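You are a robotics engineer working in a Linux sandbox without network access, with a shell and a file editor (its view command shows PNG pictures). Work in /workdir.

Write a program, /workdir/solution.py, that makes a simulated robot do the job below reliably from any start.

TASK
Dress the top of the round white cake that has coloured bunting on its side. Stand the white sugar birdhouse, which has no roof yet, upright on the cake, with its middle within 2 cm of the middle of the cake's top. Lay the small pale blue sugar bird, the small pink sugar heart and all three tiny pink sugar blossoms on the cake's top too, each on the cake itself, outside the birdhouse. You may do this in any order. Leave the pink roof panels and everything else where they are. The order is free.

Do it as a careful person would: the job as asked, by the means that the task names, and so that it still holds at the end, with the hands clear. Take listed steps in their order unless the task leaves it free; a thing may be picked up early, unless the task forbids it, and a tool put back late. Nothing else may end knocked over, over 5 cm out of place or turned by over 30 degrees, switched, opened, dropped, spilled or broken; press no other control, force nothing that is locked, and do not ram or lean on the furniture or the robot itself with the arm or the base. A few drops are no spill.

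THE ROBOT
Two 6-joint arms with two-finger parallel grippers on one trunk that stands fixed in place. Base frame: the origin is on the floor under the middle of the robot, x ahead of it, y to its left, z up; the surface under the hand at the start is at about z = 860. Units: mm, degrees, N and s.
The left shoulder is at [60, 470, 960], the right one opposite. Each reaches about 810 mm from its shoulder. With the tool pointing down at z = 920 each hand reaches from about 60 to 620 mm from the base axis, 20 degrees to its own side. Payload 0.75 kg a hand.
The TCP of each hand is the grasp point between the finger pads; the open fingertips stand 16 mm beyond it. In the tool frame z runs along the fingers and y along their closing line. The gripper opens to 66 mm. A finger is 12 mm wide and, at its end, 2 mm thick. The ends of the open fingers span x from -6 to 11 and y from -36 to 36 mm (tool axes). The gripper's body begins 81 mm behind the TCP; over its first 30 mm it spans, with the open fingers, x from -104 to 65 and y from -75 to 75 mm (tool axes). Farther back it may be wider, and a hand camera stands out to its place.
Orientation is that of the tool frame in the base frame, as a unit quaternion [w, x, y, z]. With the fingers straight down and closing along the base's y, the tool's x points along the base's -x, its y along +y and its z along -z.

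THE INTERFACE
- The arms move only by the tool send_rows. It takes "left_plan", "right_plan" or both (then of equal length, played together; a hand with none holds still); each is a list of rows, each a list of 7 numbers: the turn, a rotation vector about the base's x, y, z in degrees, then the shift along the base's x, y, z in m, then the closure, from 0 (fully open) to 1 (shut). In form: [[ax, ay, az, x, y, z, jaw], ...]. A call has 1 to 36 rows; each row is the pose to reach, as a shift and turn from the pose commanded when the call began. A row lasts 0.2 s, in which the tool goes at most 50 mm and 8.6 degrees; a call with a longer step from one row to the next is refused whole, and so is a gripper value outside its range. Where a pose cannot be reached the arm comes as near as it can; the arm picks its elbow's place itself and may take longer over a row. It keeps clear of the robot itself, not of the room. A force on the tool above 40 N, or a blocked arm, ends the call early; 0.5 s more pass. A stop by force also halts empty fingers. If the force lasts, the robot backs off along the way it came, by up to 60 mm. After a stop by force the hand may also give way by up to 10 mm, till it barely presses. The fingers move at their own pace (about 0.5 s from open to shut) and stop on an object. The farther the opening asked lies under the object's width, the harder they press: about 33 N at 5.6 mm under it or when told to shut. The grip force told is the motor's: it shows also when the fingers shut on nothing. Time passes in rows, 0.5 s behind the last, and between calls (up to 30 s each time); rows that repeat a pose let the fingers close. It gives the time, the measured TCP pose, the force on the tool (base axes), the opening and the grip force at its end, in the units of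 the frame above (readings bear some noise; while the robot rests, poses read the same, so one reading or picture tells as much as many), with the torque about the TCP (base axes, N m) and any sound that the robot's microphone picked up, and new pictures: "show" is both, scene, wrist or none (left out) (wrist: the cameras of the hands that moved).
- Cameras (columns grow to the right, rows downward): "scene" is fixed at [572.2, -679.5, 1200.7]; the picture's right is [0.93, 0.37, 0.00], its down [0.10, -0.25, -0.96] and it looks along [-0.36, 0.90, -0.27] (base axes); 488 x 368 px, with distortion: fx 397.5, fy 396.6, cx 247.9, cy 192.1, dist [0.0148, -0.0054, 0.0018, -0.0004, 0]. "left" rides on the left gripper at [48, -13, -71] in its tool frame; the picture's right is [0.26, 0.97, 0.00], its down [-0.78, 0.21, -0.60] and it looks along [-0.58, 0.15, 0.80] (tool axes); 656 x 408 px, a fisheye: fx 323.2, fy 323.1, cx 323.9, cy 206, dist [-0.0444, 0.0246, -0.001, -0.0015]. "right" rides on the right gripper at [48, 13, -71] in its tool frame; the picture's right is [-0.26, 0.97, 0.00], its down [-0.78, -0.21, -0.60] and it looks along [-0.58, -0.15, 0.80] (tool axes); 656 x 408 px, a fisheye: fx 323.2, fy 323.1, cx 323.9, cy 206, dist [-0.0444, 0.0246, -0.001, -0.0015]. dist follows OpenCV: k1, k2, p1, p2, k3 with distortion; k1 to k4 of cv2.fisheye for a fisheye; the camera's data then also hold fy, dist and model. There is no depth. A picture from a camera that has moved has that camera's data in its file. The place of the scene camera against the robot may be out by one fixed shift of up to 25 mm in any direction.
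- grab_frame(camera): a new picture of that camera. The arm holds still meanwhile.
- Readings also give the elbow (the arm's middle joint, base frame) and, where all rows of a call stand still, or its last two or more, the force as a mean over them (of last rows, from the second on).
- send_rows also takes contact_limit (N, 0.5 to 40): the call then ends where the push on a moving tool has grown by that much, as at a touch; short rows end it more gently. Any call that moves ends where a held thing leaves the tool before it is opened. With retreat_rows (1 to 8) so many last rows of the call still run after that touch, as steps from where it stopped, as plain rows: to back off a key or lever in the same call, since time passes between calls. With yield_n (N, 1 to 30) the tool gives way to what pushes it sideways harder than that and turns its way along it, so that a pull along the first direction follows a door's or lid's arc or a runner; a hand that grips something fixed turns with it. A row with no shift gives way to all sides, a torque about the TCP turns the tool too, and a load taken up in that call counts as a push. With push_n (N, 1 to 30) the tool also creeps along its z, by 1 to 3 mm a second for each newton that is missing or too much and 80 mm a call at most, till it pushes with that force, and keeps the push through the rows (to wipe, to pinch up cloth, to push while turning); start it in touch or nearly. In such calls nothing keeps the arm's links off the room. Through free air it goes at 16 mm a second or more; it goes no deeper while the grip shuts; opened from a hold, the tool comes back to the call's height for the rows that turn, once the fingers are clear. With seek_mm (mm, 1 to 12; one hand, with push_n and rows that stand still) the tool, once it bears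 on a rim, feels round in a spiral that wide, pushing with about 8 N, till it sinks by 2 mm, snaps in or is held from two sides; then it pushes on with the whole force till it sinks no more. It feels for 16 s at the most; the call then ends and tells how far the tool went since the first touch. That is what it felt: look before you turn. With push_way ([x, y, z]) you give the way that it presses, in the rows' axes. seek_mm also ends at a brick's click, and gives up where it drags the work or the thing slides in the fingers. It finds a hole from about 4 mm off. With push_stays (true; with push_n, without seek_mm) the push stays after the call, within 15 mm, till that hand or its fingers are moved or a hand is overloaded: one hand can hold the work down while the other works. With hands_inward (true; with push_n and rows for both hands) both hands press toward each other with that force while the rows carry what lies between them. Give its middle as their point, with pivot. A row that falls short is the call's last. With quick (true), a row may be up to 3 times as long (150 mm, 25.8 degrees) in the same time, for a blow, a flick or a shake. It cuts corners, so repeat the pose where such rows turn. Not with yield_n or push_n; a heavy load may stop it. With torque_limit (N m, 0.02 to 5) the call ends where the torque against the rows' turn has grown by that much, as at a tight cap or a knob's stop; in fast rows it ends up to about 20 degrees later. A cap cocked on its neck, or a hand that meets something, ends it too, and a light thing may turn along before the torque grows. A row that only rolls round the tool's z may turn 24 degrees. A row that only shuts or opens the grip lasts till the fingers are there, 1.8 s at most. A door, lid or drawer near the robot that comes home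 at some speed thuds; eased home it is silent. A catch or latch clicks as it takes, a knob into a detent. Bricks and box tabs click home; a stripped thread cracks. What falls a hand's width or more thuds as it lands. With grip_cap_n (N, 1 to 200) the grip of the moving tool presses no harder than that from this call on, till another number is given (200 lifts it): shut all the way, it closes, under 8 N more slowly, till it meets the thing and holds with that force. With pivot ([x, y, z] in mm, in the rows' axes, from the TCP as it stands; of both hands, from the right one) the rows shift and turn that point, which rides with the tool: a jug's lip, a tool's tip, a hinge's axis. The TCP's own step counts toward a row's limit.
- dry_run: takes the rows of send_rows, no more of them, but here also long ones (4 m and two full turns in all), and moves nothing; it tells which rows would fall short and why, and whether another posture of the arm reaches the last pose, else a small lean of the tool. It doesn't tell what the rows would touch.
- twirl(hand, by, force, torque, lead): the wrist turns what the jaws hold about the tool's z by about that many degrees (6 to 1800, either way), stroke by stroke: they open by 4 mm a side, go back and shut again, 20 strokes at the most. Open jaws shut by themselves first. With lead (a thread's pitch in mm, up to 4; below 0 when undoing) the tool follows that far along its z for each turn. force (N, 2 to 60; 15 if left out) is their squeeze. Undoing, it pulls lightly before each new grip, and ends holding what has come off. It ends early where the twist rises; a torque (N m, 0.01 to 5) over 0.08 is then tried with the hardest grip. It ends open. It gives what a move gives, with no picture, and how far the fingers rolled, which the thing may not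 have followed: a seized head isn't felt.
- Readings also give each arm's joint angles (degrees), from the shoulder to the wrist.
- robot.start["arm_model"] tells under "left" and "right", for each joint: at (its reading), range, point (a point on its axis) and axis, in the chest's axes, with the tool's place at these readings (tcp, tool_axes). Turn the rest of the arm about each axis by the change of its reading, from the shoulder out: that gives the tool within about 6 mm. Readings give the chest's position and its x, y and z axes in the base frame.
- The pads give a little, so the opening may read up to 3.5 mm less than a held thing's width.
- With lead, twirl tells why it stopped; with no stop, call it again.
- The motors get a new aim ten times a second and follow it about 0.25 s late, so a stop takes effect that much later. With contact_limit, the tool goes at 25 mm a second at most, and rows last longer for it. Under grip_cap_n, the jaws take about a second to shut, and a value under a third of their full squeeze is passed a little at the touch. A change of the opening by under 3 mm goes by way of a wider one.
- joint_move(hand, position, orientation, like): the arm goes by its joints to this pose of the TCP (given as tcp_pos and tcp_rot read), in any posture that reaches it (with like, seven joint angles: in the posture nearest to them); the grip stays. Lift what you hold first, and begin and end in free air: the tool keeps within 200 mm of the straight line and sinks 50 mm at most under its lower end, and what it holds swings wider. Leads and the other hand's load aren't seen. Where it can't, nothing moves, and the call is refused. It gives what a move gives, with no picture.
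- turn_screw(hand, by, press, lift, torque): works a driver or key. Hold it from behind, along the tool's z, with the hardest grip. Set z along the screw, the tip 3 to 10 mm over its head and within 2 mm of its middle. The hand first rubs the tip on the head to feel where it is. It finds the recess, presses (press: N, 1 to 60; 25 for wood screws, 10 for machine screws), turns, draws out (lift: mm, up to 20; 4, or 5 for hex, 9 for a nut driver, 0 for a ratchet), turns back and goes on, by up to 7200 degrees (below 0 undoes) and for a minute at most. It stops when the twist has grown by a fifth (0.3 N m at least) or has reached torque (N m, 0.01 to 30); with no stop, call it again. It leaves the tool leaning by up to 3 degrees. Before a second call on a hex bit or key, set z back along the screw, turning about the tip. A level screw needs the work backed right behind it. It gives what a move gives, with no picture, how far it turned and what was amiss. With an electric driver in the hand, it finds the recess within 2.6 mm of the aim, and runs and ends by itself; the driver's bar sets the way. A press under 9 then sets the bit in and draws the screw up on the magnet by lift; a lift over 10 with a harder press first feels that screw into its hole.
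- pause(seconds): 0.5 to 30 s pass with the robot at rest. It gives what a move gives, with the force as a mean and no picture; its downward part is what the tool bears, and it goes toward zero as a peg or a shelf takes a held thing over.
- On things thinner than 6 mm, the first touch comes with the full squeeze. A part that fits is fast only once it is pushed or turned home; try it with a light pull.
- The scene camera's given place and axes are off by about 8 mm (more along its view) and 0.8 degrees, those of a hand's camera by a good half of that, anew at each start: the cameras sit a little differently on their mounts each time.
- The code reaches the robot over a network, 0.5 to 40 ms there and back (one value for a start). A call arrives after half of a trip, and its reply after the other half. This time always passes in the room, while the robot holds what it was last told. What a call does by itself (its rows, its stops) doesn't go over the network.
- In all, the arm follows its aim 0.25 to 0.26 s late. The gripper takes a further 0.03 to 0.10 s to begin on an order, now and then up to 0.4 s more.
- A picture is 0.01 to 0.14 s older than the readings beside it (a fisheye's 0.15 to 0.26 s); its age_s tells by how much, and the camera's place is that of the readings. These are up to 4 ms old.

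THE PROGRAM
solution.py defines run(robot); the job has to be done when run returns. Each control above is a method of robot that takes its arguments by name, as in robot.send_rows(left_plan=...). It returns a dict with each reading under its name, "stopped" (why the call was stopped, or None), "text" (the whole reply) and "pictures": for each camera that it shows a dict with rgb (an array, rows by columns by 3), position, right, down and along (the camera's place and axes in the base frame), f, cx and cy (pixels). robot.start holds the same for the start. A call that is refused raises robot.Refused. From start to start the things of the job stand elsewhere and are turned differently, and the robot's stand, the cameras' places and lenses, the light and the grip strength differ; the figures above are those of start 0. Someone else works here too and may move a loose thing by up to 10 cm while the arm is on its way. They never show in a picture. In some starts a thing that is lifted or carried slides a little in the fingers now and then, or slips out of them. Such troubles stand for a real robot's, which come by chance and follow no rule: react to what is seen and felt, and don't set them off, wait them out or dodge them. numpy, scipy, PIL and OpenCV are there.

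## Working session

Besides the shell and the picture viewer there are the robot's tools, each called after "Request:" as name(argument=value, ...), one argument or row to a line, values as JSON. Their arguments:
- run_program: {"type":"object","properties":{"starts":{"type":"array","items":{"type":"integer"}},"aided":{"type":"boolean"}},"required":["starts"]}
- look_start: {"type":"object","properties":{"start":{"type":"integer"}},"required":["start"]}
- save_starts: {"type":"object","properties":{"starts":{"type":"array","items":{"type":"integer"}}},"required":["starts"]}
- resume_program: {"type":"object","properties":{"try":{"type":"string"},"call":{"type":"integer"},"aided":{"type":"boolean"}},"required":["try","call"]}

Start 0 reads:
clock: 0.0
left_tcp_pos: [255.1, 653.9, 1123.6]
left_tcp_rot: [-0.01, -0.001, 1.0, -0.009]
left_wrist_force: [-0.3, -0.2, -0.1]
left_torque: [0.04, -0.03, 0.01]
left_width: 66.1
left_grasp_force: 0.1
left_joint angles: [-43.3, -15.1, 0.0, 93.9, -0.1, 102.8, -43.2]
left_elbow: [44.4, 456.1, 1263.8]
right_tcp_pos: [261.6, -125.4, 1131.3]
right_tcp_rot: [-0.002, -0.001, 1.0, -0.003]
right_wrist_force: [-0.6, -0.5, -0.8]
right_torque: [0.01, 0.01, 0.04]
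right_width: 66.0
right_grasp_force: 0.1
right_joint angles: [59.7, 10.6, 0.0, 62.5, 0.0, 107.4, 59.5]
right_elbow: [116.1, -369.8, 1245.4]
chest position: [0.0, -0.1, 959.7]
chest axes: [[1.0, -0.0002, 0.0], [0.0002, 1.0, 0.0], [0.0, 0.0, 1.0]]
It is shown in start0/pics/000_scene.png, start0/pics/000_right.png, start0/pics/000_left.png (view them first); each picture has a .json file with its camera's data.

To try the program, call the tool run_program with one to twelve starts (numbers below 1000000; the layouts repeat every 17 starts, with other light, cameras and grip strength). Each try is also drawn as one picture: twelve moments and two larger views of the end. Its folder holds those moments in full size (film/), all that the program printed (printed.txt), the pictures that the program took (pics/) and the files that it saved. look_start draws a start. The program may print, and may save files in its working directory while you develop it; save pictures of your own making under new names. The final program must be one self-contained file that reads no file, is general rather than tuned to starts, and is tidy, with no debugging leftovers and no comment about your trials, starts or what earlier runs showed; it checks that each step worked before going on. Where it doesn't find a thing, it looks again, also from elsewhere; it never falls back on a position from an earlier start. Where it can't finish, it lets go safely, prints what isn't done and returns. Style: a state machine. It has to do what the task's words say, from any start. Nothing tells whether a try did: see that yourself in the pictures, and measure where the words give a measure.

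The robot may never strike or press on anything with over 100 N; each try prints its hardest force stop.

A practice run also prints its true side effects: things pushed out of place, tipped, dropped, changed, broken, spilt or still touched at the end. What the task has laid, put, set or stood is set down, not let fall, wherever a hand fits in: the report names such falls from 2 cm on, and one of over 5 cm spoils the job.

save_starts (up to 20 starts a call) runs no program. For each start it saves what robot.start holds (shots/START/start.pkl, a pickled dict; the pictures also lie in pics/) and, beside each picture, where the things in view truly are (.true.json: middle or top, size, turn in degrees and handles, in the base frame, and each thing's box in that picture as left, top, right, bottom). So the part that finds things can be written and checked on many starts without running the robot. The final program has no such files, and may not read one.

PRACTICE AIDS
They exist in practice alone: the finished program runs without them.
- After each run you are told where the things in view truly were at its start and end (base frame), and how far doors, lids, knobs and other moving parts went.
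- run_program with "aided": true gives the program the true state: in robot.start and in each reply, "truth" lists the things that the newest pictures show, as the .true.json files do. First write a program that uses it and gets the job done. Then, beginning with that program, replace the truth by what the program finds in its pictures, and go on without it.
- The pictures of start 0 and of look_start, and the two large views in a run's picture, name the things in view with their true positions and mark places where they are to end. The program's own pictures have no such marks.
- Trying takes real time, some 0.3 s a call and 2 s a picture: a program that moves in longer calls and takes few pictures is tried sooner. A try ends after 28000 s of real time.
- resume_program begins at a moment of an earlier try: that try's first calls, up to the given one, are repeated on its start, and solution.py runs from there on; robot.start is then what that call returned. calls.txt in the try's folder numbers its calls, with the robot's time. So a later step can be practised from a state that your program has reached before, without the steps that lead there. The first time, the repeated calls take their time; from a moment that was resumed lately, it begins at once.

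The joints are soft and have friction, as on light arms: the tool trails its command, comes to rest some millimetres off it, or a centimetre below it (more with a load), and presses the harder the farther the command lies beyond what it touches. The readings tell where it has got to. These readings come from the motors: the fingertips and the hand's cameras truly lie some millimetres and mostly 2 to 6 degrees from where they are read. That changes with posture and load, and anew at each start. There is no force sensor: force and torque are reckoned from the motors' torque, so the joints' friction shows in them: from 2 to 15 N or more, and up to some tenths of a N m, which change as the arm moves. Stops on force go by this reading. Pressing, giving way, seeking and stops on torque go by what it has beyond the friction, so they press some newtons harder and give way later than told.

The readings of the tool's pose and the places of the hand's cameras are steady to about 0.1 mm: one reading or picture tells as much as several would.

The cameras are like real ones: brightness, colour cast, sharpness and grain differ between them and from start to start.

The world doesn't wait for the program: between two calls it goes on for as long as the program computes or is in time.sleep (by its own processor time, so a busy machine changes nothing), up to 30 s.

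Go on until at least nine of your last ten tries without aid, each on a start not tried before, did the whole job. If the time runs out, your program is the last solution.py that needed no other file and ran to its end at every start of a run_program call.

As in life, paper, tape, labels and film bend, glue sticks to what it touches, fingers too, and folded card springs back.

```bash
cd /workdir; ls -laR . | head -50; cat start0/pics/*.json; nproc; free -g; python3 -c "import cv2, scipy, numpy; print(cv2.__version__, scipy.__version__, numpy.__version__)"; python3 --version; pip list 2>/dev/null
```

```text
.:
total 16
drwxr-xr-x  4 agent agent 4096 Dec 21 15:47 .
drwxr-xr-x 22 root  root  4096 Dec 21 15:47 ..
drwxr-xr-x  2 agent agent 4096 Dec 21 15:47 pics
drwxr-xr-x  3 agent agent 4096 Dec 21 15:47 start0

./pics:
total 8
drwxr-xr-x 2 agent agent 4096 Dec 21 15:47 .
drwxr-xr-x 4 agent agent 4096 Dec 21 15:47 ..

./start0:
total 12
drwxr-xr-x 3 agent agent 4096 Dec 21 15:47 .
drwxr-xr-x 4 agent agent 4096 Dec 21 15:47 ..
drwxr-xr-x 2 agent agent 4096 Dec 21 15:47 pics

./start0/pics:
total 952
drwxr-xr-x 2 agent agent   4096 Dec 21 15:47 .
drwxr-xr-x 3 agent agent   4096 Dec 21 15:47 ..
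-rw-r--r-- 1 agent agent    271 Jan  1  1970 000_left.json
-rw-r--r-- 1 agent agent 335847 Jan  1  1970 000_left.png
-rw-r--r-- 1 agent agent    275 Jan  1  1970 000_right.json
-rw-r--r-- 1 agent agent 355545 Jan  1  1970 000_right.png
-rw-r--r-- 1 agent agent    274 Jan  1  1970 000_scene.json
-rw-r--r-- 1 agent agent 260702 Jan  1  1970 000_scene.png
{"position": [208.6, 642.8, 1195.2], "right": [-0.2582, 0.966, -0.012], "down": [0.7877, 0.2176, 0.5764], "along": [0.5593, 0.1394, -0.8171], "f": 323.2, "cx": 323.9, "cy": 206.0, "fy": 323.1, "dist": [-0.0444, 0.0246, -0.001, -0.0015], "model": "fisheye", "age_s": 0.21}{"position": [213.6, -112.2, 1202.2], "right": [0.2542, 0.9671, -0.0089], "down": [0.7781, -0.199, 0.5957], "along": [0.5744, -0.1583, -0.8031], "f": 323.2, "cx": 323.9, "cy": 206.0, "fy": 323.1, "dist": [-0.0444, 0.0246, -0.001, -0.0015], "model": "fisheye", "age_s": 0.242}{"position": [572.2, -679.5, 1200.7], "right": [0.9292, 0.3695, 0.0], "down": [0.0985, -0.2478, -0.9638], "along": [-0.3561, 0.8956, -0.2666], "f": 397.5, "cx": 247.9, "cy": 192.1, "fy": 396.6, "dist": [0.0148, -0.0054, 0.0018, -0.0004, 0], "model": "radial", "age_s": 0.11}2
               total        used        free      shared  buff/cache   available
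Mem:               3           0           3           0           0           3
Swap:              0           0           0
4.12.0 1.16.1 2.3.5
Python 3.13.15
```

View /workdir/start0/pics/000_scene.png

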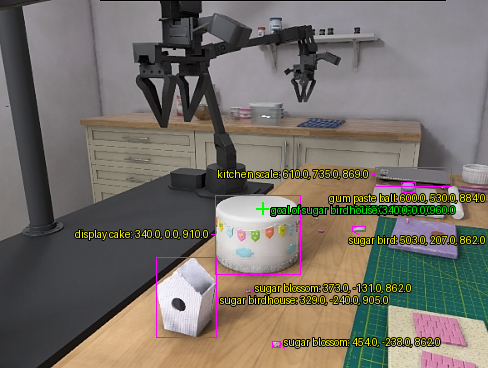

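View /workdir/start0/pics/000_right.png

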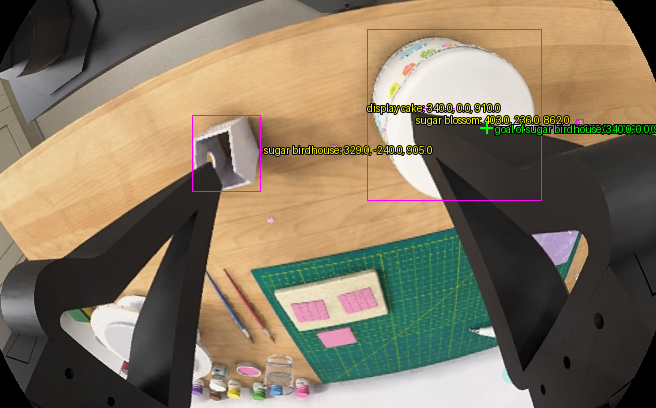

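View /workdir/start0/pics/000_left.png

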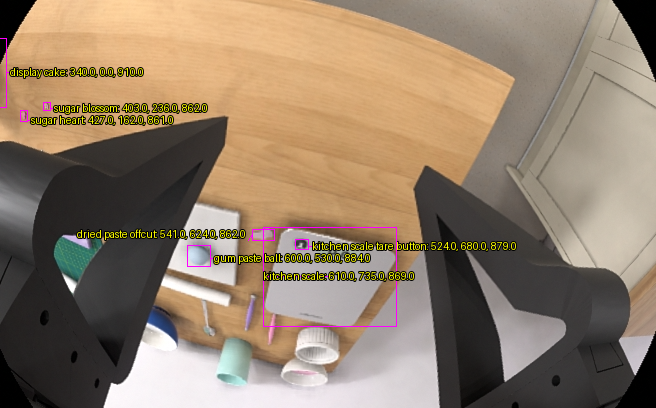

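Request:
save_starts(
  starts=[0,1,2,3,4,5,6,7,8,9,10,11,12,13,14,15,16],
)

```text
shots/0: start.pkl, pics/000_scene.true.json, pics/000_right.true.json, pics/000_left.true.json
shots/1: start.pkl, pics/000_scene.true.json, pics/000_right.true.json, pics/000_left.true.json
shots/2: start.pkl, pics/000_scene.true.json, pics/000_right.true.json, pics/000_left.true.json
shots/3: start.pkl, pics/000_scene.true.json, pics/000_right.true.json, pics/000_left.true.json
shots/4: start.pkl, pics/000_scene.true.json, pics/000_right.true.json, pics/000_left.true.json
shots/5: start.pkl, pics/000_scene.true.json, pics/000_right.true.json, pics/000_left.true.json
shots/6: start.pkl, pics/000_scene.true.json, pics/000_right.true.json, pics/000_left.true.json
shots/7: start.pkl, pics/000_scene.true.json, pics/000_right.true.json, pics/000_left.true.json
shots/8: start.pkl, pics/000_scene.true.json, pics/000_right.true.json, pics/000_left.true.json
shots/9: start.pkl, pics/000_scene.true.json, pics/000_right.true.json, pics/000_left.true.json
shots/10: start.pkl, pics/000_scene.true.json, pics/000_right.true.json, pics/000_left.true.json
shots/11: start.pkl, pics/000_scene.true.json, pics/000_right.true.json, pics/000_left.true.json
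shots/12: start.pkl, pics/000_scene.true.json, pics/000_right.true.json, pics/000_left.true.json
shots/13: start.pkl, pics/000_scene.true.json, pics/000_right.true.json, pics/000_left.true.json
shots/14: start.pkl, pics/000_scene.true.json, pics/000_right.true.json, pics/000_left.true.json
shots/15: start.pkl, pics/000_scene.true.json, pics/000_right.true.json, pics/000_left.true.json
shots/16: start.pkl, pics/000_scene.true.json, pics/000_right.true.json, pics/000_left.true.json
```

Request:
look_start(
  start=1,
)

```text
clock: 0.0
left_tcp_pos: [259.6, 130.5, 1130.5]
left_tcp_rot: [-0.003, 0.0, 1.0, 0.006]
left_wrist_force: [0.3, -0.1, -0.1]
left_torque: [-0.02, -0.01, 0.0]
left_width: 65.9
left_grasp_force: 0.2
left_joint angles: [59.6, 9.5, 0.0, 64.1, 0.0, 107.0, 59.5]
left_elbow: [112.4, 376.2, 1245.6]
right_tcp_pos: [275.1, -92.8, 1130.0]
right_tcp_rot: [-0.004, -0.001, 1.0, -0.005]
right_wrist_force: [0.2, -0.7, -1.1]
right_torque: [0.03, 0.01, -0.02]
right_width: 65.9
right_grasp_force: 0.1
right_joint angles: [60.3, 19.5, 0.0, 49.7, 0.1, 111.6, 60.2]
right_elbow: [136.6, -333.6, 1223.0]
chest position: [-0.1, 0.0, 960.0]
chest axes: [[1.0, 0.0, 0.0], [0.0, 1.0, 0.0], [0.0, 0.0, 1.0]]
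pictures: runs/002_start1/pics/000_scene.png, runs/002_start1/pics/000_right.png, runs/002_start1/pics/000_left.png
```

```bash
cd /workdir; ls shots/0 shots/0/pics; cat shots/0/pics/*.true.json; python3 -c "
import pickle
s=pickle.load(open('shots/0/start.pkl','rb'))
for k,v in s.items():
    if k=='pictures':
        for c,p in v.items(): print(c,{a:(b if a!='rgb' else b.shape) for a,b in p.items()})
    else: print(k,v)
"
```

```text
shots/0:
pics
start.pkl

shots/0/pics:
000_left.json
000_left.png
000_left.true.json
000_right.json
000_right.png
000_right.true.json
000_scene.json
000_scene.png
000_scene.true.json
{"time_s": 0.0, "things": [{"name": "sugar bird", "centre": [503.0, 207.0, 862.0], "size": [29.0, 26.0, 3.0], "yaw": 102.0, "tilt": 0, "foot_top_z": [860.0, 863.0]}, {"name": "display cake top", "top": [340.0, 0.0, 960.0], "size": [120.0, 120.0], "yaw": -90.0}, {"name": "sugar blossom", "centre": [454.0, -238.0, 862.0], "size": [11.0, 10.0, 4.0], "yaw": 72.0, "tilt": 0, "foot_top_z": [860.0, 864.0]}, {"name": "sugar blossom", "centre": [373.0, -131.0, 862.0], "size": [11.0, 10.0, 4.0], "yaw": 65.0, "tilt": 0, "foot_top_z": [860.0, 864.0]}, {"name": "sugar blossom", "centre": [403.0, 236.0, 862.0], "size": [11.0, 10.0, 4.0], "yaw": 31.0, "tilt": 0, "foot_top_z": [860.0, 864.0], "box": [43, 102, 50, 110]}, {"name": "sugar heart", "centre": [427.0, 162.0, 861.0], "size": [16.0, 14.0, 3.0], "yaw": -27.0, "tilt": 0, "foot_top_z": [860.0, 863.0], "box": [20, 110, 27, 121]}, {"name": "sugar birdhouse", "centre": [329.0, -240.0, 905.0], "size": [68.0, 46.0, 89.0], "yaw": 0.0, "tilt": 0, "foot_top_z": [860.0, 949.0]}, {"name": "display cake", "centre": [340.0, 0.0, 910.0], "size": [152.0, 152.0, 100.0], "yaw": -90.0, "tilt": 0, "foot_top_z": [860.0, 960.0], "box": [-25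, 38, 6, 107]}, {"name": "kitchen scale tare button", "centre": [524.0, 680.0, 879.0], "handles": [[524.0, 680.0, 881.0]], "moves": "slides", "axis": [0.0, 0.0, -1.0], "now": -0.0, "shut_open": [0.0, 2.0], "box": [295, 239, 308, 249]}, {"name": "dried paste offcut", "centre": [541.0, 624.0, 862.0], "size": [31.0, 19.0, 3.0], "yaw": -55.0, "tilt": 0, "foot_top_z": [860.0, 863.0], "box": [252, 229, 274, 240]}, {"name": "gum paste ball", "centre": [600.0, 530.0, 884.0], "corners": [[615.0, 522.0, 881.0], [608.0, 545.0, 881.0], [585.0, 538.0, 881.0], [592.0, 515.0, 881.0]], "top_z": 897.0, "box": [187, 245, 210, 266]}, {"name": "kitchen scale", "centre": [610.0, 735.0, 869.0], "size": [170.0, 220.0, 18.0], "yaw": -90.0, "tilt": 0, "foot_top_z": [860.0, 878.0], "box": [263, 227, 396, 326]}]}{"time_s": 0.0, "things": [{"name": "sugar bird", "centre": [503.0, 207.0, 862.0], "size": [29.0, 26.0, 3.0], "yaw": 102.0, "tilt": 0, "foot_top_z": [860.0, 863.0]}, {"name": "display cake top", "top": [340.0, 0.0, 960.0], "size": [120.0, 120.0], "yaw": -90.0}, {"name": "sugar blossom", "centre": [454.0, -238.0, 862.0], "size": [11.0, 10.0, 4.0], "yaw": 72.0, "tilt": 0, "foot_top_z": [860.0, 864.0]}, {"name": "sugar blossom", "centre": [373.0, -131.0, 862.0], "size": [11.0, 10.0, 4.0], "yaw": 65.0, "tilt": 0, "foot_top_z": [860.0, 864.0]}, {"name": "sugar blossom", "centre": [403.0, 236.0, 862.0], "size": [11.0, 10.0, 4.0], "yaw": 31.0, "tilt": 0, "foot_top_z": [860.0, 864.0], "box": [576, 119, 583, 127]}, {"name": "sugar heart", "centre": [427.0, 162.0, 861.0], "size": [16.0, 14.0, 3.0], "yaw": -27.0, "tilt": 0, "foot_top_z": [860.0, 863.0]}, {"name": "sugar birdhouse", "centre": [329.0, -240.0, 905.0], "size": [68.0, 46.0, 89.0], "yaw": 0.0, "tilt": 0, "foot_top_z": [860.0, 949.0], "box":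 [192, 115, 260, 191]}, {"name": "display cake", "centre": [340.0, 0.0, 910.0], "size": [152.0, 152.0, 100.0], "yaw": -90.0, "tilt": 0, "foot_top_z": [860.0, 960.0], "box": [367, 29, 541, 200]}, {"name": "kitchen scale tare button", "centre": [524.0, 680.0, 879.0], "handles": [[524.0, 680.0, 881.0]], "moves": "slides", "axis": [0.0, 0.0, -1.0], "now": -0.0, "shut_open": [0.0, 2.0]}, {"name": "dried paste offcut", "centre": [541.0, 624.0, 862.0], "size": [31.0, 19.0, 3.0], "yaw": -55.0, "tilt": 0, "foot_top_z": [860.0, 863.0]}, {"name": "gum paste ball", "centre": [600.0, 530.0, 884.0], "corners": [[615.0, 522.0, 881.0], [608.0, 545.0, 881.0], [585.0, 538.0, 881.0], [592.0, 515.0, 881.0]], "top_z": 897.0}, {"name": "kitchen scale", "centre": [610.0, 735.0, 869.0], "size": [170.0, 220.0, 18.0], "yaw": -90.0, "tilt": 0, "foot_top_z": [860.0, 878.0]}]}{"time_s": 0.0, "things": [{"name": "sugar bird", "centre": [503.0, 207.0, 862.0], "size": [29.0, 26.0, 3.0], "yaw": 102.0, "tilt": 0, "foot_top_z": [860.0, 863.0], "box": [352, 226, 365, 231]}, {"name": "display cake top", "top": [340.0, 0.0, 960.0], "size": [120.0, 120.0], "yaw": -90.0}, {"name": "sugar blossom", "centre": [454.0, -238.0, 862.0], "size": [11.0, 10.0, 4.0], "yaw": 72.0, "tilt": 0, "foot_top_z": [860.0, 864.0], "box": [272, 341, 280, 347]}, {"name": "sugar blossom", "centre": [373.0, -131.0, 862.0], "size": [11.0, 10.0, 4.0], "yaw": 65.0, "tilt": 0, "foot_top_z": [860.0, 864.0], "box": [245, 289, 251, 293]}, {"name": "sugar blossom", "centre": [403.0, 236.0, 862.0], "size": [11.0, 10.0, 4.0], "yaw": 31.0, "tilt": 0, "foot_top_z": [860.0, 864.0]}, {"name": "sugar heart", "centre": [427.0, 162.0, 861.0], "size": [16.0, 14.0, 3.0], "yaw": -27.0, "tilt": 0, "foot_top_z": [860.0, 863.0]}, {"name": "sugar birdhouse",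 "centre": [329.0, -240.0, 905.0], "size": [68.0, 46.0, 89.0], "yaw": 0.0, "tilt": 0, "foot_top_z": [860.0, 949.0], "box": [156, 257, 216, 337]}, {"name": "display cake", "centre": [340.0, 0.0, 910.0], "size": [152.0, 152.0, 100.0], "yaw": -90.0, "tilt": 0, "foot_top_z": [860.0, 960.0], "box": [215, 195, 300, 274]}, {"name": "kitchen scale tare button", "centre": [524.0, 680.0, 879.0], "handles": [[524.0, 680.0, 881.0]], "moves": "slides", "axis": [0.0, 0.0, -1.0], "now": -0.0, "shut_open": [0.0, 2.0]}, {"name": "dried paste offcut", "centre": [541.0, 624.0, 862.0], "size": [31.0, 19.0, 3.0], "yaw": -55.0, "tilt": 0, "foot_top_z": [860.0, 863.0]}, {"name": "gum paste ball", "centre": [600.0, 530.0, 884.0], "corners": [[615.0, 522.0, 881.0], [608.0, 545.0, 881.0], [585.0, 538.0, 881.0], [592.0, 515.0, 881.0]], "top_z": 897.0, "box": [401, 182, 415, 192]}, {"name": "kitchen scale", "centre": [610.0, 735.0, 869.0], "size": [170.0, 220.0, 18.0], "yaw": -90.0, "tilt": 0, "foot_top_z": [860.0, 878.0], "box": [375, 167, 451, 186]}]}stopped None
text clock: 0.0
left_tcp_pos: [255.1, 653.9, 1123.6]
left_tcp_rot: [-0.01, -0.001, 1.0, -0.009]
left_wrist_force: [-0.3, -0.2, -0.1]
left_torque: [0.04, -0.03, 0.01]
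left_width: 66.1
left_grasp_force: 0.1
left_joint angles: [-43.3, -15.1, 0.0, 93.9, -0.1, 102.8, -43.2]
left_elbow: [44.4, 456.1, 1263.8]
right_tcp_pos: [261.6, -125.4, 1131.3]
right_tcp_rot: [-0.002, -0.001, 1.0, -0.003]
right_wrist_force: [-0.6, -0.5, -0.8]
right_torque: [0.01, 0.01, 0.04]
right_width: 66.0
right_grasp_force: 0.1
right_joint angles: [59.7, 10.6, 0.0, 62.5, 0.0, 107.4, 59.5]
right_elbow: [116.1, -369.8, 1245.4]
chest position: [0.0, -0.1, 959.7]
chest axes: [[1.0, -0.0002, 0.0], [0.0002, 1.0, 0.0], [0.0, 0.0, 1.0]]
clock 0.0
left_tcp_pos [255.1, 653.9, 1123.6]
left_tcp_rot [-0.01, -0.001, 1.0, -0.009]
left_wrist_force [-0.3, -0.2, -0.1]
left_torque [0.04, -0.03, 0.01]
left_width 66.1
left_grasp_force 0.1
left_joint angles [-43.3, -15.1, 0.0, 93.9, -0.1, 102.8, -43.2]
left_elbow [44.4, 456.1, 1263.8]
right_tcp_pos [261.6, -125.4, 1131.3]
right_tcp_rot [-0.002, -0.001, 1.0, -0.003]
right_wrist_force [-0.6, -0.5, -0.8]
right_torque [0.01, 0.01, 0.04]
right_width 66.0
right_grasp_force 0.1
right_joint angles [59.7, 10.6, 0.0, 62.5, 0.0, 107.4, 59.5]
right_elbow [116.1, -369.8, 1245.4]
chest position [0.0, -0.1, 959.7]
chest axes [[1.0, -0.0002, 0.0], [0.0002, 1.0, 0.0], [0.0, 0.0, 1.0]]
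scene {'position': array([ 572.2, -679.5, 1200.7]), 'right': array([0.9292, 0.3695, 0.    ]), 'down': array([ 0.0985, -0.2478, -0.9638]), 'along': array([-0.3561,  0.8956, -0.2666]), 'f': 397.5, 'cx': 247.9, 'cy': 192.1, 'fy': 396.6, 'dist': array([ 0.0148, -0.0054,  0.0018, -0.0004,  0.    ]), 'model': 'radial', 'age_s': 0.11, 'rgb': (368, 488, 3)}
right {'position': array([ 213.6, -112.2, 1202.2]), 'right': array([ 0.2542,  0.9671, -0.0089]), 'down': array([ 0.7781, -0.199 ,  0.5957]), 'along': array([ 0.5744, -0.1583, -0.8031]), 'f': 323.2, 'cx': 323.9, 'cy': 206.0, 'fy': 323.1, 'dist': array([-0.0444,  0.0246, -0.001 , -0.0015]), 'model': 'fisheye', 'age_s': 0.242, 'rgb': (408, 656, 3)}
left {'position': array([ 208.6,  642.8, 1195.2]), 'right': array([-0.2582,  0.966 , -0.012 ]), 'down': array([0.7877, 0.2176, 0.5764]), 'along': array([ 0.5593,  0.1394, -0.8171]), 'f': 323.2, 'cx': 323.9, 'cy': 206.0, 'fy': 323.1, 'dist': array([-0.0444,  0.0246, -0.001 , -0.0015]), 'model': 'fisheye', 'age_s': 0.21, 'rgb': (408, 656, 3)}
arm_model {'left': {'at': [-43.26, -15.11, 0.0, 93.95, -0.14, 102.77, -43.22], 'range': [[-175.0, 175.0], [-104.0, 70.0], [0.0, 0.0], [2.0, 178.0], [-175.0, 175.0], [-105.0, 126.0], [-175.0, 175.0]], 'point': [[60.0, 470.0, -48.1], [60.0, 470.0, 0.0], [60.0, 470.0, 0.0], [44.9, 455.8, 305.2], [187.8, 590.3, 343.9], [259.3, 657.5, 363.2], [256.9, 655.7, 258.5]], 'axis': [[0.0, 0.0, -1.0], [-0.6853, 0.7282, 0.0], [0.0, 0.0, 0.0], [-0.6853, 0.7282, 0.0], [-0.7145, -0.6724, -0.1936], [-0.6857, 0.7279, 0.0023], [0.0221, 0.0176, 0.9996]], 'slides': [False, False, False, False, False, False, False], 'tcp': [254.9, 654.0, 163.6], 'tool_axes': [[-0.9998, -0.0018, 0.0213], [-0.0022, 0.9998, -0.0175], [-0.0213, -0.0176, -0.9996]]}, 'right': {'at': [59.68, 10.62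, 0.0, 62.5, -0.02, 107.39, 59.53], 'range': [[-175.0, 175.0], [-104.0, 70.0], [0.0, 0.0], [2.0, 178.0], [-175.0, 175.0], [-105.0, 126.0], [-175.0, 175.0]], 'point': [[60.0, -470.0, -48.0], [60.0, -470.0, 0.0], [60.0, -470.0, 0.0], [117.4, -371.8, 283.9], [214.0, -206.6, 342.0], [262.3, -123.9, 371.0], [261.9, -124.8, 266.3]], 'axis': [[0.0, 0.0, 1.0], [-0.8633, 0.5048, 0.0], [0.0, 0.0, 0.0], [-0.8633, 0.5048, 0.0], [0.483, 0.826, 0.2904], [-0.8632, 0.5048, -0.0003], [-0.0042, -0.0077, -1.0]], 'slides': [False, False, False, False, False, False, False], 'tcp': [261.6, -125.5, 171.3], 'tool_axes': [[-1.0, -0.0017, 0.0034], [-0.0018, 1.0, -0.0077], [-0.0034, -0.0077, -1.0]]}}
```

View /workdir/runs/002_start1/pics/000_scene.png

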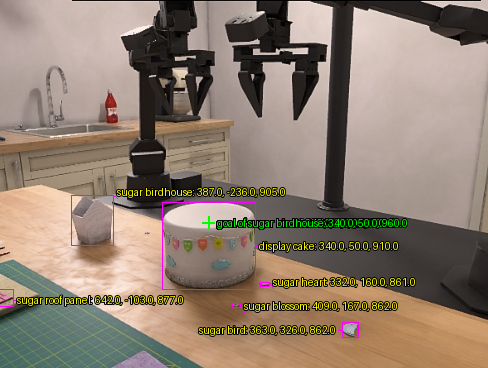

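```bash
cd /workdir; cat > /tmp/l.py <<'E'
import json,pickle,cv2,numpy as np
for i in range(17):
    s=pickle.load(open(f'shots/{i}/start.pkl','rb'))
    t=json.load(open(f'shots/{i}/pics/000_scene.true.json'))['things']
    print(i,'L',s['left_tcp_pos'],'R',s['right_tcp_pos'],'cam',s['pictures']['scene']['position'], s['pictures']['scene']['rgb'].shape, s['pictures']['left']['rgb'].shape,s['pictures']['left']['f'], s['arm_model']['left']['point'][1])
    for o in t:
        if 'centre' in o and 'size' in o: print('    ',o['name'],o['centre'],o['size'],o['yaw'],'*' if 'box' in o else '')
for cam in ['scene','left','right']:
    ims=[cv2.resize(cv2.imread(f'shots/{i}/pics/000_{cam}.png'),(488,368) if cam=='scene' else (492,306)) for i in range(16)]
    cv2.imwrite(f'/tmp/m_{cam}.png',np.vstack([np.hstack(ims[r*4:r*4+4]) for r in range(4)]))
E
python3 /tmp/l.py
```

```text
0 L [255.1, 653.9, 1123.6] R [261.6, -125.4, 1131.3] cam [ 572.2 -679.5 1200.7] (368, 488, 3) (408, 656, 3) 323.2 [60.0, 470.0, 0.0]
     sugar bird [503.0, 207.0, 862.0] [29.0, 26.0, 3.0] 102.0 *
     sugar blossom [454.0, -238.0, 862.0] [11.0, 10.0, 4.0] 72.0 *
     sugar blossom [373.0, -131.0, 862.0] [11.0, 10.0, 4.0] 65.0 *
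     sugar blossom [403.0, 236.0, 862.0] [11.0, 10.0, 4.0] 31.0 
     sugar heart [427.0, 162.0, 861.0] [16.0, 14.0, 3.0] -27.0 
     sugar birdhouse [329.0, -240.0, 905.0] [68.0, 46.0, 89.0] 0.0 *
     display cake [340.0, 0.0, 910.0] [152.0, 152.0, 100.0] -90.0 *
     dried paste offcut [541.0, 624.0, 862.0] [31.0, 19.0, 3.0] -55.0 
     kitchen scale [610.0, 735.0, 869.0] [170.0, 220.0, 18.0] -90.0 *
1 L [259.6, 130.5, 1130.5] R [275.1, -92.8, 1130.0] cam [ 838.6  522.9 1195.4] (368, 488, 3) (408, 656, 3) 323.2 [60.0, 470.0, 0.0]
     sugar bird [363.0, 326.0, 862.0] [29.0, 26.0, 3.0] 58.0 *
     sugar blossom [235.0, -180.0, 862.0] [11.0, 10.0, 4.0] 166.0 
     sugar blossom [296.0, -180.0, 862.0] [11.0, 10.0, 4.0] -172.0 
     sugar blossom [409.0, 167.0, 862.0] [11.0, 10.0, 4.0] 37.0 *
     sugar heart [332.0, 160.0, 861.0] [16.0, 14.0, 3.0] 104.0 *
     sugar birdhouse [387.0, -236.0, 905.0] [68.0, 46.0, 89.0] 0.0 *
     display cake [340.0, 50.0, 910.0] [152.0, 152.0, 100.0] -90.0 *
     sugar roof panel [642.0, -103.0, 877.0] [56.0, 54.0, 3.0] -84.0 *
2 L [269.8, 108.6, 1130.6] R [273.3, -97.9, 1129.9] cam [ 365.5  796.8 1261.6] (368, 488, 3) (408, 656, 3) 323.2 [60.0, 470.0, 0.0]
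     sugar bird [492.0, 254.0, 862.0] [29.0, 26.0, 3.0] 4.0 *
     sugar blossom [428.0, -231.0, 862.0] [11.0, 10.0, 4.0] -125.0 
     sugar blossom [255.0, -219.0, 862.0] [11.0, 10.0, 4.0] 166.0 
     sugar blossom [345.0, 295.0, 862.0] [11.0, 10.0, 4.0] 173.0 *
     sugar heart [258.0, 172.0, 861.0] [16.0, 14.0, 3.0] 99.0 *
     sugar birdhouse [477.0, -70.0, 905.0] [68.0, 46.0, 89.0] 0.0 *
     display cake [340.0, 0.0, 910.0] [152.0, 152.0, 100.0] -90.0 *
     sugar perch [602.0, 245.0, 880.0] [5.0, 5.0, 11.0] -90.0 *
3 L [294.9, 197.1, 1131.2] R [284.3, -59.2, 1129.3] cam [-342.2  457.4 1361.2] (368, 488, 3) (408, 656, 3) 323.2 [60.0, 470.0, 0.0]
     sugar bird [465.0, 319.0, 862.0] [29.0, 26.0, 3.0] 65.0 *
     sugar blossom [386.0, -229.0, 862.0] [11.0, 10.0, 4.0] 106.0 
     sugar blossom [462.0, -161.0, 862.0] [11.0, 10.0, 4.0] -64.0 
     sugar blossom [457.0, 284.0, 862.0] [11.0, 10.0, 4.0] 14.0 
     sugar heart [346.0, 281.0, 861.0] [16.0, 14.0, 3.0] -48.0 *
     sugar birdhouse [374.0, -83.0, 905.0] [68.0, 46.0, 89.0] 0.0 *
     display cake [340.0, 50.0, 910.0] [152.0, 152.0, 100.0] -90.0 *
     drying pad [635.0, 245.0, 869.0] [170.0, 120.0, 12.0] -94.0 *
     sugar roof panel [642.0, -103.0, 877.0] [56.0, 54.0, 3.0] -84.0 *
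4 L [274.5, 94.1, 1130.2] R [265.7, -117.2, 1130.4] cam [ 853.9  494.1 1377. ] (368, 488, 3) (408, 656, 3) 323.2 [60.0, 470.0, 0.0]
     sugar bird [422.0, 124.0, 862.0] [29.0, 26.0, 3.0] 33.0 *
     sugar blossom [301.0, -209.0, 862.0] [11.0, 10.0, 4.0] 55.0 
     sugar blossom [512.0, 257.0, 862.0] [11.0, 10.0, 4.0] -107.0 *
     sugar heart [263.0, 134.0, 861.0] [16.0, 14.0, 3.0] -84.0 *
     sugar birdhouse [441.0, -316.0, 905.0] [68.0, 46.0, 89.0] 0.0 *
     display cake [340.0, 0.0, 910.0] [152.0, 152.0, 100.0] -90.0 *
     sugar perch [602.0, 245.0, 880.0] [5.0, 5.0, 11.0] -90.0 *
5 L [276.7, 89.3, 1130.0] R [257.7, -133.9, 1151.7] cam [ 774.4 -583.3 1306.7] (368, 488, 3) (408, 656, 3) 323.2 [60.0, 470.0, 0.0]
     sugar bird [441.0, 184.0, 862.0] [29.0, 26.0, 3.0] 24.0 *
     sugar blossom [372.0, -265.0, 862.0] [11.0, 10.0, 4.0] -46.0 *
     sugar blossom [364.0, -200.0, 862.0] [11.0, 10.0, 4.0] -43.0 *
     sugar heart [384.0, 134.0, 861.0] [16.0, 14.0, 3.0] -142.0 *
     sugar birdhouse [401.0, -160.0, 905.0] [68.0, 46.0, 89.0] 0.0 *
     display cake [340.0, 0.0, 910.0] [152.0, 152.0, 100.0] -90.0 *
6 L [272.2, 101.7, 1130.5] R [273.1, -97.3, 1129.9] cam [ 295.6 -727.4 1350.8] (368, 488, 3) (408, 656, 3) 323.2 [60.0, 470.0, 0.0]
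     sugar bird [475.0, 78.0, 862.0] [29.0, 26.0, 3.0] -77.0 *
     sugar blossom [381.0, -176.0, 862.0] [11.0, 10.0, 4.0] 124.0 *
     sugar blossom [370.0, -233.0, 862.0] [11.0, 10.0, 4.0] -135.0 *
     sugar heart [262.0, 127.0, 861.0] [16.0, 14.0, 3.0] -52.0 
     sugar birdhouse [435.0, -152.0, 905.0] [68.0, 46.0, 89.0] 0.0 *
     display cake [340.0, 0.0, 910.0] [152.0, 152.0, 100.0] -90.0 *
7 L [307.4, 176.3, 1130.6] R [269.3, -107.2, 1129.8] cam [ 382.4  769.5 1325. ] (368, 488, 3) (408, 656, 3) 323.2 [60.0, 470.0, 0.0]
     sugar bird [423.0, 130.0, 862.0] [29.0, 26.0, 3.0] -25.0 *
     sugar blossom [243.0, -71.0, 862.0] [11.0, 10.0, 4.0] -93.0 
     sugar blossom [480.0, 241.0, 862.0] [11.0, 10.0, 4.0] -19.0 *
     sugar heart [259.0, 153.0, 861.0] [16.0, 14.0, 3.0] -173.0 *
     sugar birdhouse [459.0, -151.0, 905.0] [68.0, 46.0, 89.0] 0.0 *
     display cake [340.0, 0.0, 910.0] [152.0, 152.0, 100.0] -90.0 *
     sugar perch [602.0, 245.0, 880.0] [5.0, 5.0, 11.0] -90.0 *
     drying pad [635.0, 195.0, 869.0] [170.0, 120.0, 12.0] -94.0 *
     sugar disc [660.0, 197.0, 876.0] [25.0, 25.0, 2.0] -90.0 
8 L [266.4, 114.3, 1130.0] R [265.3, -116.6, 1131.0] cam [ 649.7  637.9 1336.7] (368, 488, 3) (408, 656, 3) 323.2 [60.0, 470.0, 0.0]
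     sugar bird [468.0, 149.0, 862.0] [29.0, 26.0, 3.0] 22.0 *
     sugar blossom [412.0, -149.0, 862.0] [11.0, 10.0, 4.0] 87.0 
     sugar blossom [329.0, 150.0, 862.0] [11.0, 10.0, 4.0] 31.0 *
     sugar heart [299.0, 281.0, 861.0] [16.0, 14.0, 3.0] -85.0 *
     sugar birdhouse [441.0, -259.0, 905.0] [68.0, 46.0, 89.0] 0.0 *
     display cake [340.0, 0.0, 910.0] [152.0, 152.0, 100.0] -90.0 *
9 L [269.5, 107.4, 1130.4] R [259.3, -128.9, 1131.0] cam [ 688.6  568.  1337.7] (368, 488, 3) (408, 656, 3) 323.2 [60.0, 470.0, 0.0]
     sugar bird [438.0, 194.0, 862.0] [29.0, 26.0, 3.0] 88.0 *
     sugar blossom [402.0, -278.0, 862.0] [11.0, 10.0, 4.0] -72.0 
     sugar blossom [505.0, 139.0, 862.0] [11.0, 10.0, 4.0] -20.0 *
     sugar heart [376.0, 179.0, 861.0] [16.0, 14.0, 3.0] -33.0 *
     sugar birdhouse [547.0, -99.0, 905.0] [68.0, 46.0, 89.0] 0.0 *
     display cake [390.0, 0.0, 910.0] [152.0, 152.0, 100.0] -90.0 *
10 L [310.6, 171.2, 1131.2] R [268.5, -110.8, 1130.8] cam [ 684.4 -626.3 1324.8] (368, 488, 3) (408, 656, 3) 323.2 [60.0, 470.0, 0.0]
     sugar bird [455.0, 281.0, 862.0] [29.0, 26.0, 3.0] -100.0 *
     sugar blossom [281.0, -134.0, 862.0] [11.0, 10.0, 4.0] -126.0 
     sugar blossom [413.0, -279.0, 862.0] [11.0, 10.0, 4.0] -19.0 *
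     sugar blossom [401.0, 311.0, 862.0] [11.0, 10.0, 4.0] -22.0 
     sugar heart [456.0, 87.0, 861.0] [16.0, 14.0, 3.0] -51.0 *
     sugar birdhouse [355.0, -233.0, 905.0] [68.0, 46.0, 89.0] 0.0 *
     display cake [340.0, 0.0, 910.0] [152.0, 152.0, 100.0] -90.0 *
     drying pad [635.0, 195.0, 869.0] [170.0, 120.0, 12.0] -94.0 *
     sugar disc [660.0, 197.0, 876.0] [25.0, 25.0, 2.0] -90.0 *
11 L [273.9, 96.5, 1130.2] R [260.5, -126.8, 1130.2] cam [ 734.9  602.1 1302.9] (368, 488, 3) (408, 656, 3) 323.2 [60.0, 470.0, 0.0]
     sugar bird [361.0, 203.0, 862.0] [29.0, 26.0, 3.0] 71.0 *
     sugar blossom [441.0, -133.0, 862.0] [11.0, 10.0, 4.0] 41.0 
     sugar blossom [509.0, 223.0, 862.0] [11.0, 10.0, 4.0] -70.0 *
     sugar heart [312.0, 205.0, 861.0] [16.0, 14.0, 3.0] -156.0 *
     sugar birdhouse [437.0, -265.0, 905.0] [68.0, 46.0, 89.0] 0.0 *
     display cake [340.0, 0.0, 910.0] [152.0, 152.0, 100.0] -90.0 *
     sugar perch [602.0, 245.0, 880.0] [5.0, 5.0, 11.0] -90.0 *
12 L [269.7, 108.3, 1130.1] R [269.3, -107.1, 1130.1] cam [ 814.4 -579.3 1312.2] (368, 488, 3) (408, 656, 3) 323.2 [60.0, 470.0, 0.0]
     sugar bird [509.0, 169.0, 862.0] [29.0, 26.0, 3.0] -61.0 *
     sugar blossom [341.0, -126.0, 862.0] [11.0, 10.0, 4.0] 95.0 *
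     sugar blossom [322.0, -290.0, 862.0] [11.0, 10.0, 4.0] 120.0 *
     sugar heart [477.0, 234.0, 861.0] [16.0, 14.0, 3.0] 116.0 *
     sugar birdhouse [433.0, -136.0, 905.0] [68.0, 46.0, 89.0] 0.0 *
     display cake [340.0, 0.0, 910.0] [152.0, 152.0, 100.0] -90.0 *
13 L [267.0, 114.2, 1130.3] R [272.9, -97.7, 1129.8] cam [ 660.9 -704.3 1188.1] (368, 488, 3) (408, 656, 3) 323.2 [60.0, 470.0, 0.0]
     sugar bird [510.0, 203.0, 862.0] [29.0, 26.0, 3.0] 162.0 *
     sugar blossom [471.0, -271.0, 862.0] [11.0, 10.0, 4.0] -32.0 *
     sugar blossom [428.0, 307.0, 862.0] [11.0, 10.0, 4.0] -81.0 
     sugar heart [434.0, 107.0, 861.0] [16.0, 14.0, 3.0] -122.0 
     sugar birdhouse [481.0, -163.0, 905.0] [68.0, 46.0, 89.0] 0.0 *
     display cake [340.0, 0.0, 910.0] [152.0, 152.0, 100.0] -90.0 *
     sugar roof panel [642.0, -153.0, 877.0] [56.0, 54.0, 3.0] -84.0 *
14 L [257.9, 651.9, 1124.5] R [268.3, -110.0, 1130.0] cam [ 677.2 1046.  1247.4] (368, 488, 3) (408, 656, 3) 323.2 [60.0, 470.0, 0.0]
     sugar bird [507.0, 89.0, 862.0] [29.0, 26.0, 3.0] -56.0 *
     sugar blossom [290.0, 287.0, 862.0] [11.0, 10.0, 4.0] -159.0 
     sugar heart [518.0, 207.0, 861.0] [16.0, 14.0, 3.0] 90.0 *
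     sugar birdhouse [475.0, -194.0, 905.0] [68.0, 46.0, 89.0] 0.0 *
     display cake [340.0, 0.0, 910.0] [152.0, 152.0, 100.0] -90.0 *
     dried paste offcut [541.0, 624.0, 862.0] [31.0, 19.0, 3.0] -55.0 
     kitchen scale [610.0, 735.0, 869.0] [170.0, 220.0, 18.0] -90.0 
15 L [278.2, 83.9, 1129.7] R [266.2, -116.2, 1130.4] cam [ 551.2  615.2 1246.7] (368, 488, 3) (408, 656, 3) 323.2 [60.0, 470.0, 0.0]
     sugar bird [371.0, 112.0, 862.0] [29.0, 26.0, 3.0] 34.0 *
     sugar blossom [339.0, -292.0, 862.0] [11.0, 10.0, 4.0] -123.0 
     sugar blossom [400.0, -252.0, 862.0] [11.0, 10.0, 4.0] -149.0 
     sugar blossom [477.0, 128.0, 862.0] [11.0, 10.0, 4.0] -152.0 *
     sugar heart [403.0, 150.0, 861.0] [16.0, 14.0, 3.0] 62.0 *
     sugar birdhouse [451.0, -305.0, 905.0] [68.0, 46.0, 89.0] 0.0 *
     display cake [340.0, 0.0, 910.0] [152.0, 152.0, 100.0] -90.0 *
16 L [273.2, 99.3, 1130.4] R [256.5, -135.0, 1131.4] cam [ 577.2 -783.4 1196.2] (368, 488, 3) (408, 656, 3) 323.2 [60.0, 470.0, 0.0]
     sugar bird [482.0, 270.0, 862.0] [29.0, 26.0, 3.0] -18.0 *
     sugar blossom [368.0, -287.0, 862.0] [11.0, 10.0, 4.0] -130.0 *
     sugar blossom [331.0, -202.0, 862.0] [11.0, 10.0, 4.0] 30.0 *
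     sugar blossom [405.0, 233.0, 862.0] [11.0, 10.0, 4.0] -115.0 
     sugar heart [371.0, 257.0, 861.0] [16.0, 14.0, 3.0] 145.0 
     sugar birdhouse [422.0, -307.0, 905.0] [68.0, 46.0, 89.0] 0.0 *
     display cake [340.0, 0.0, 910.0] [152.0, 152.0, 100.0] -90.0 *
```

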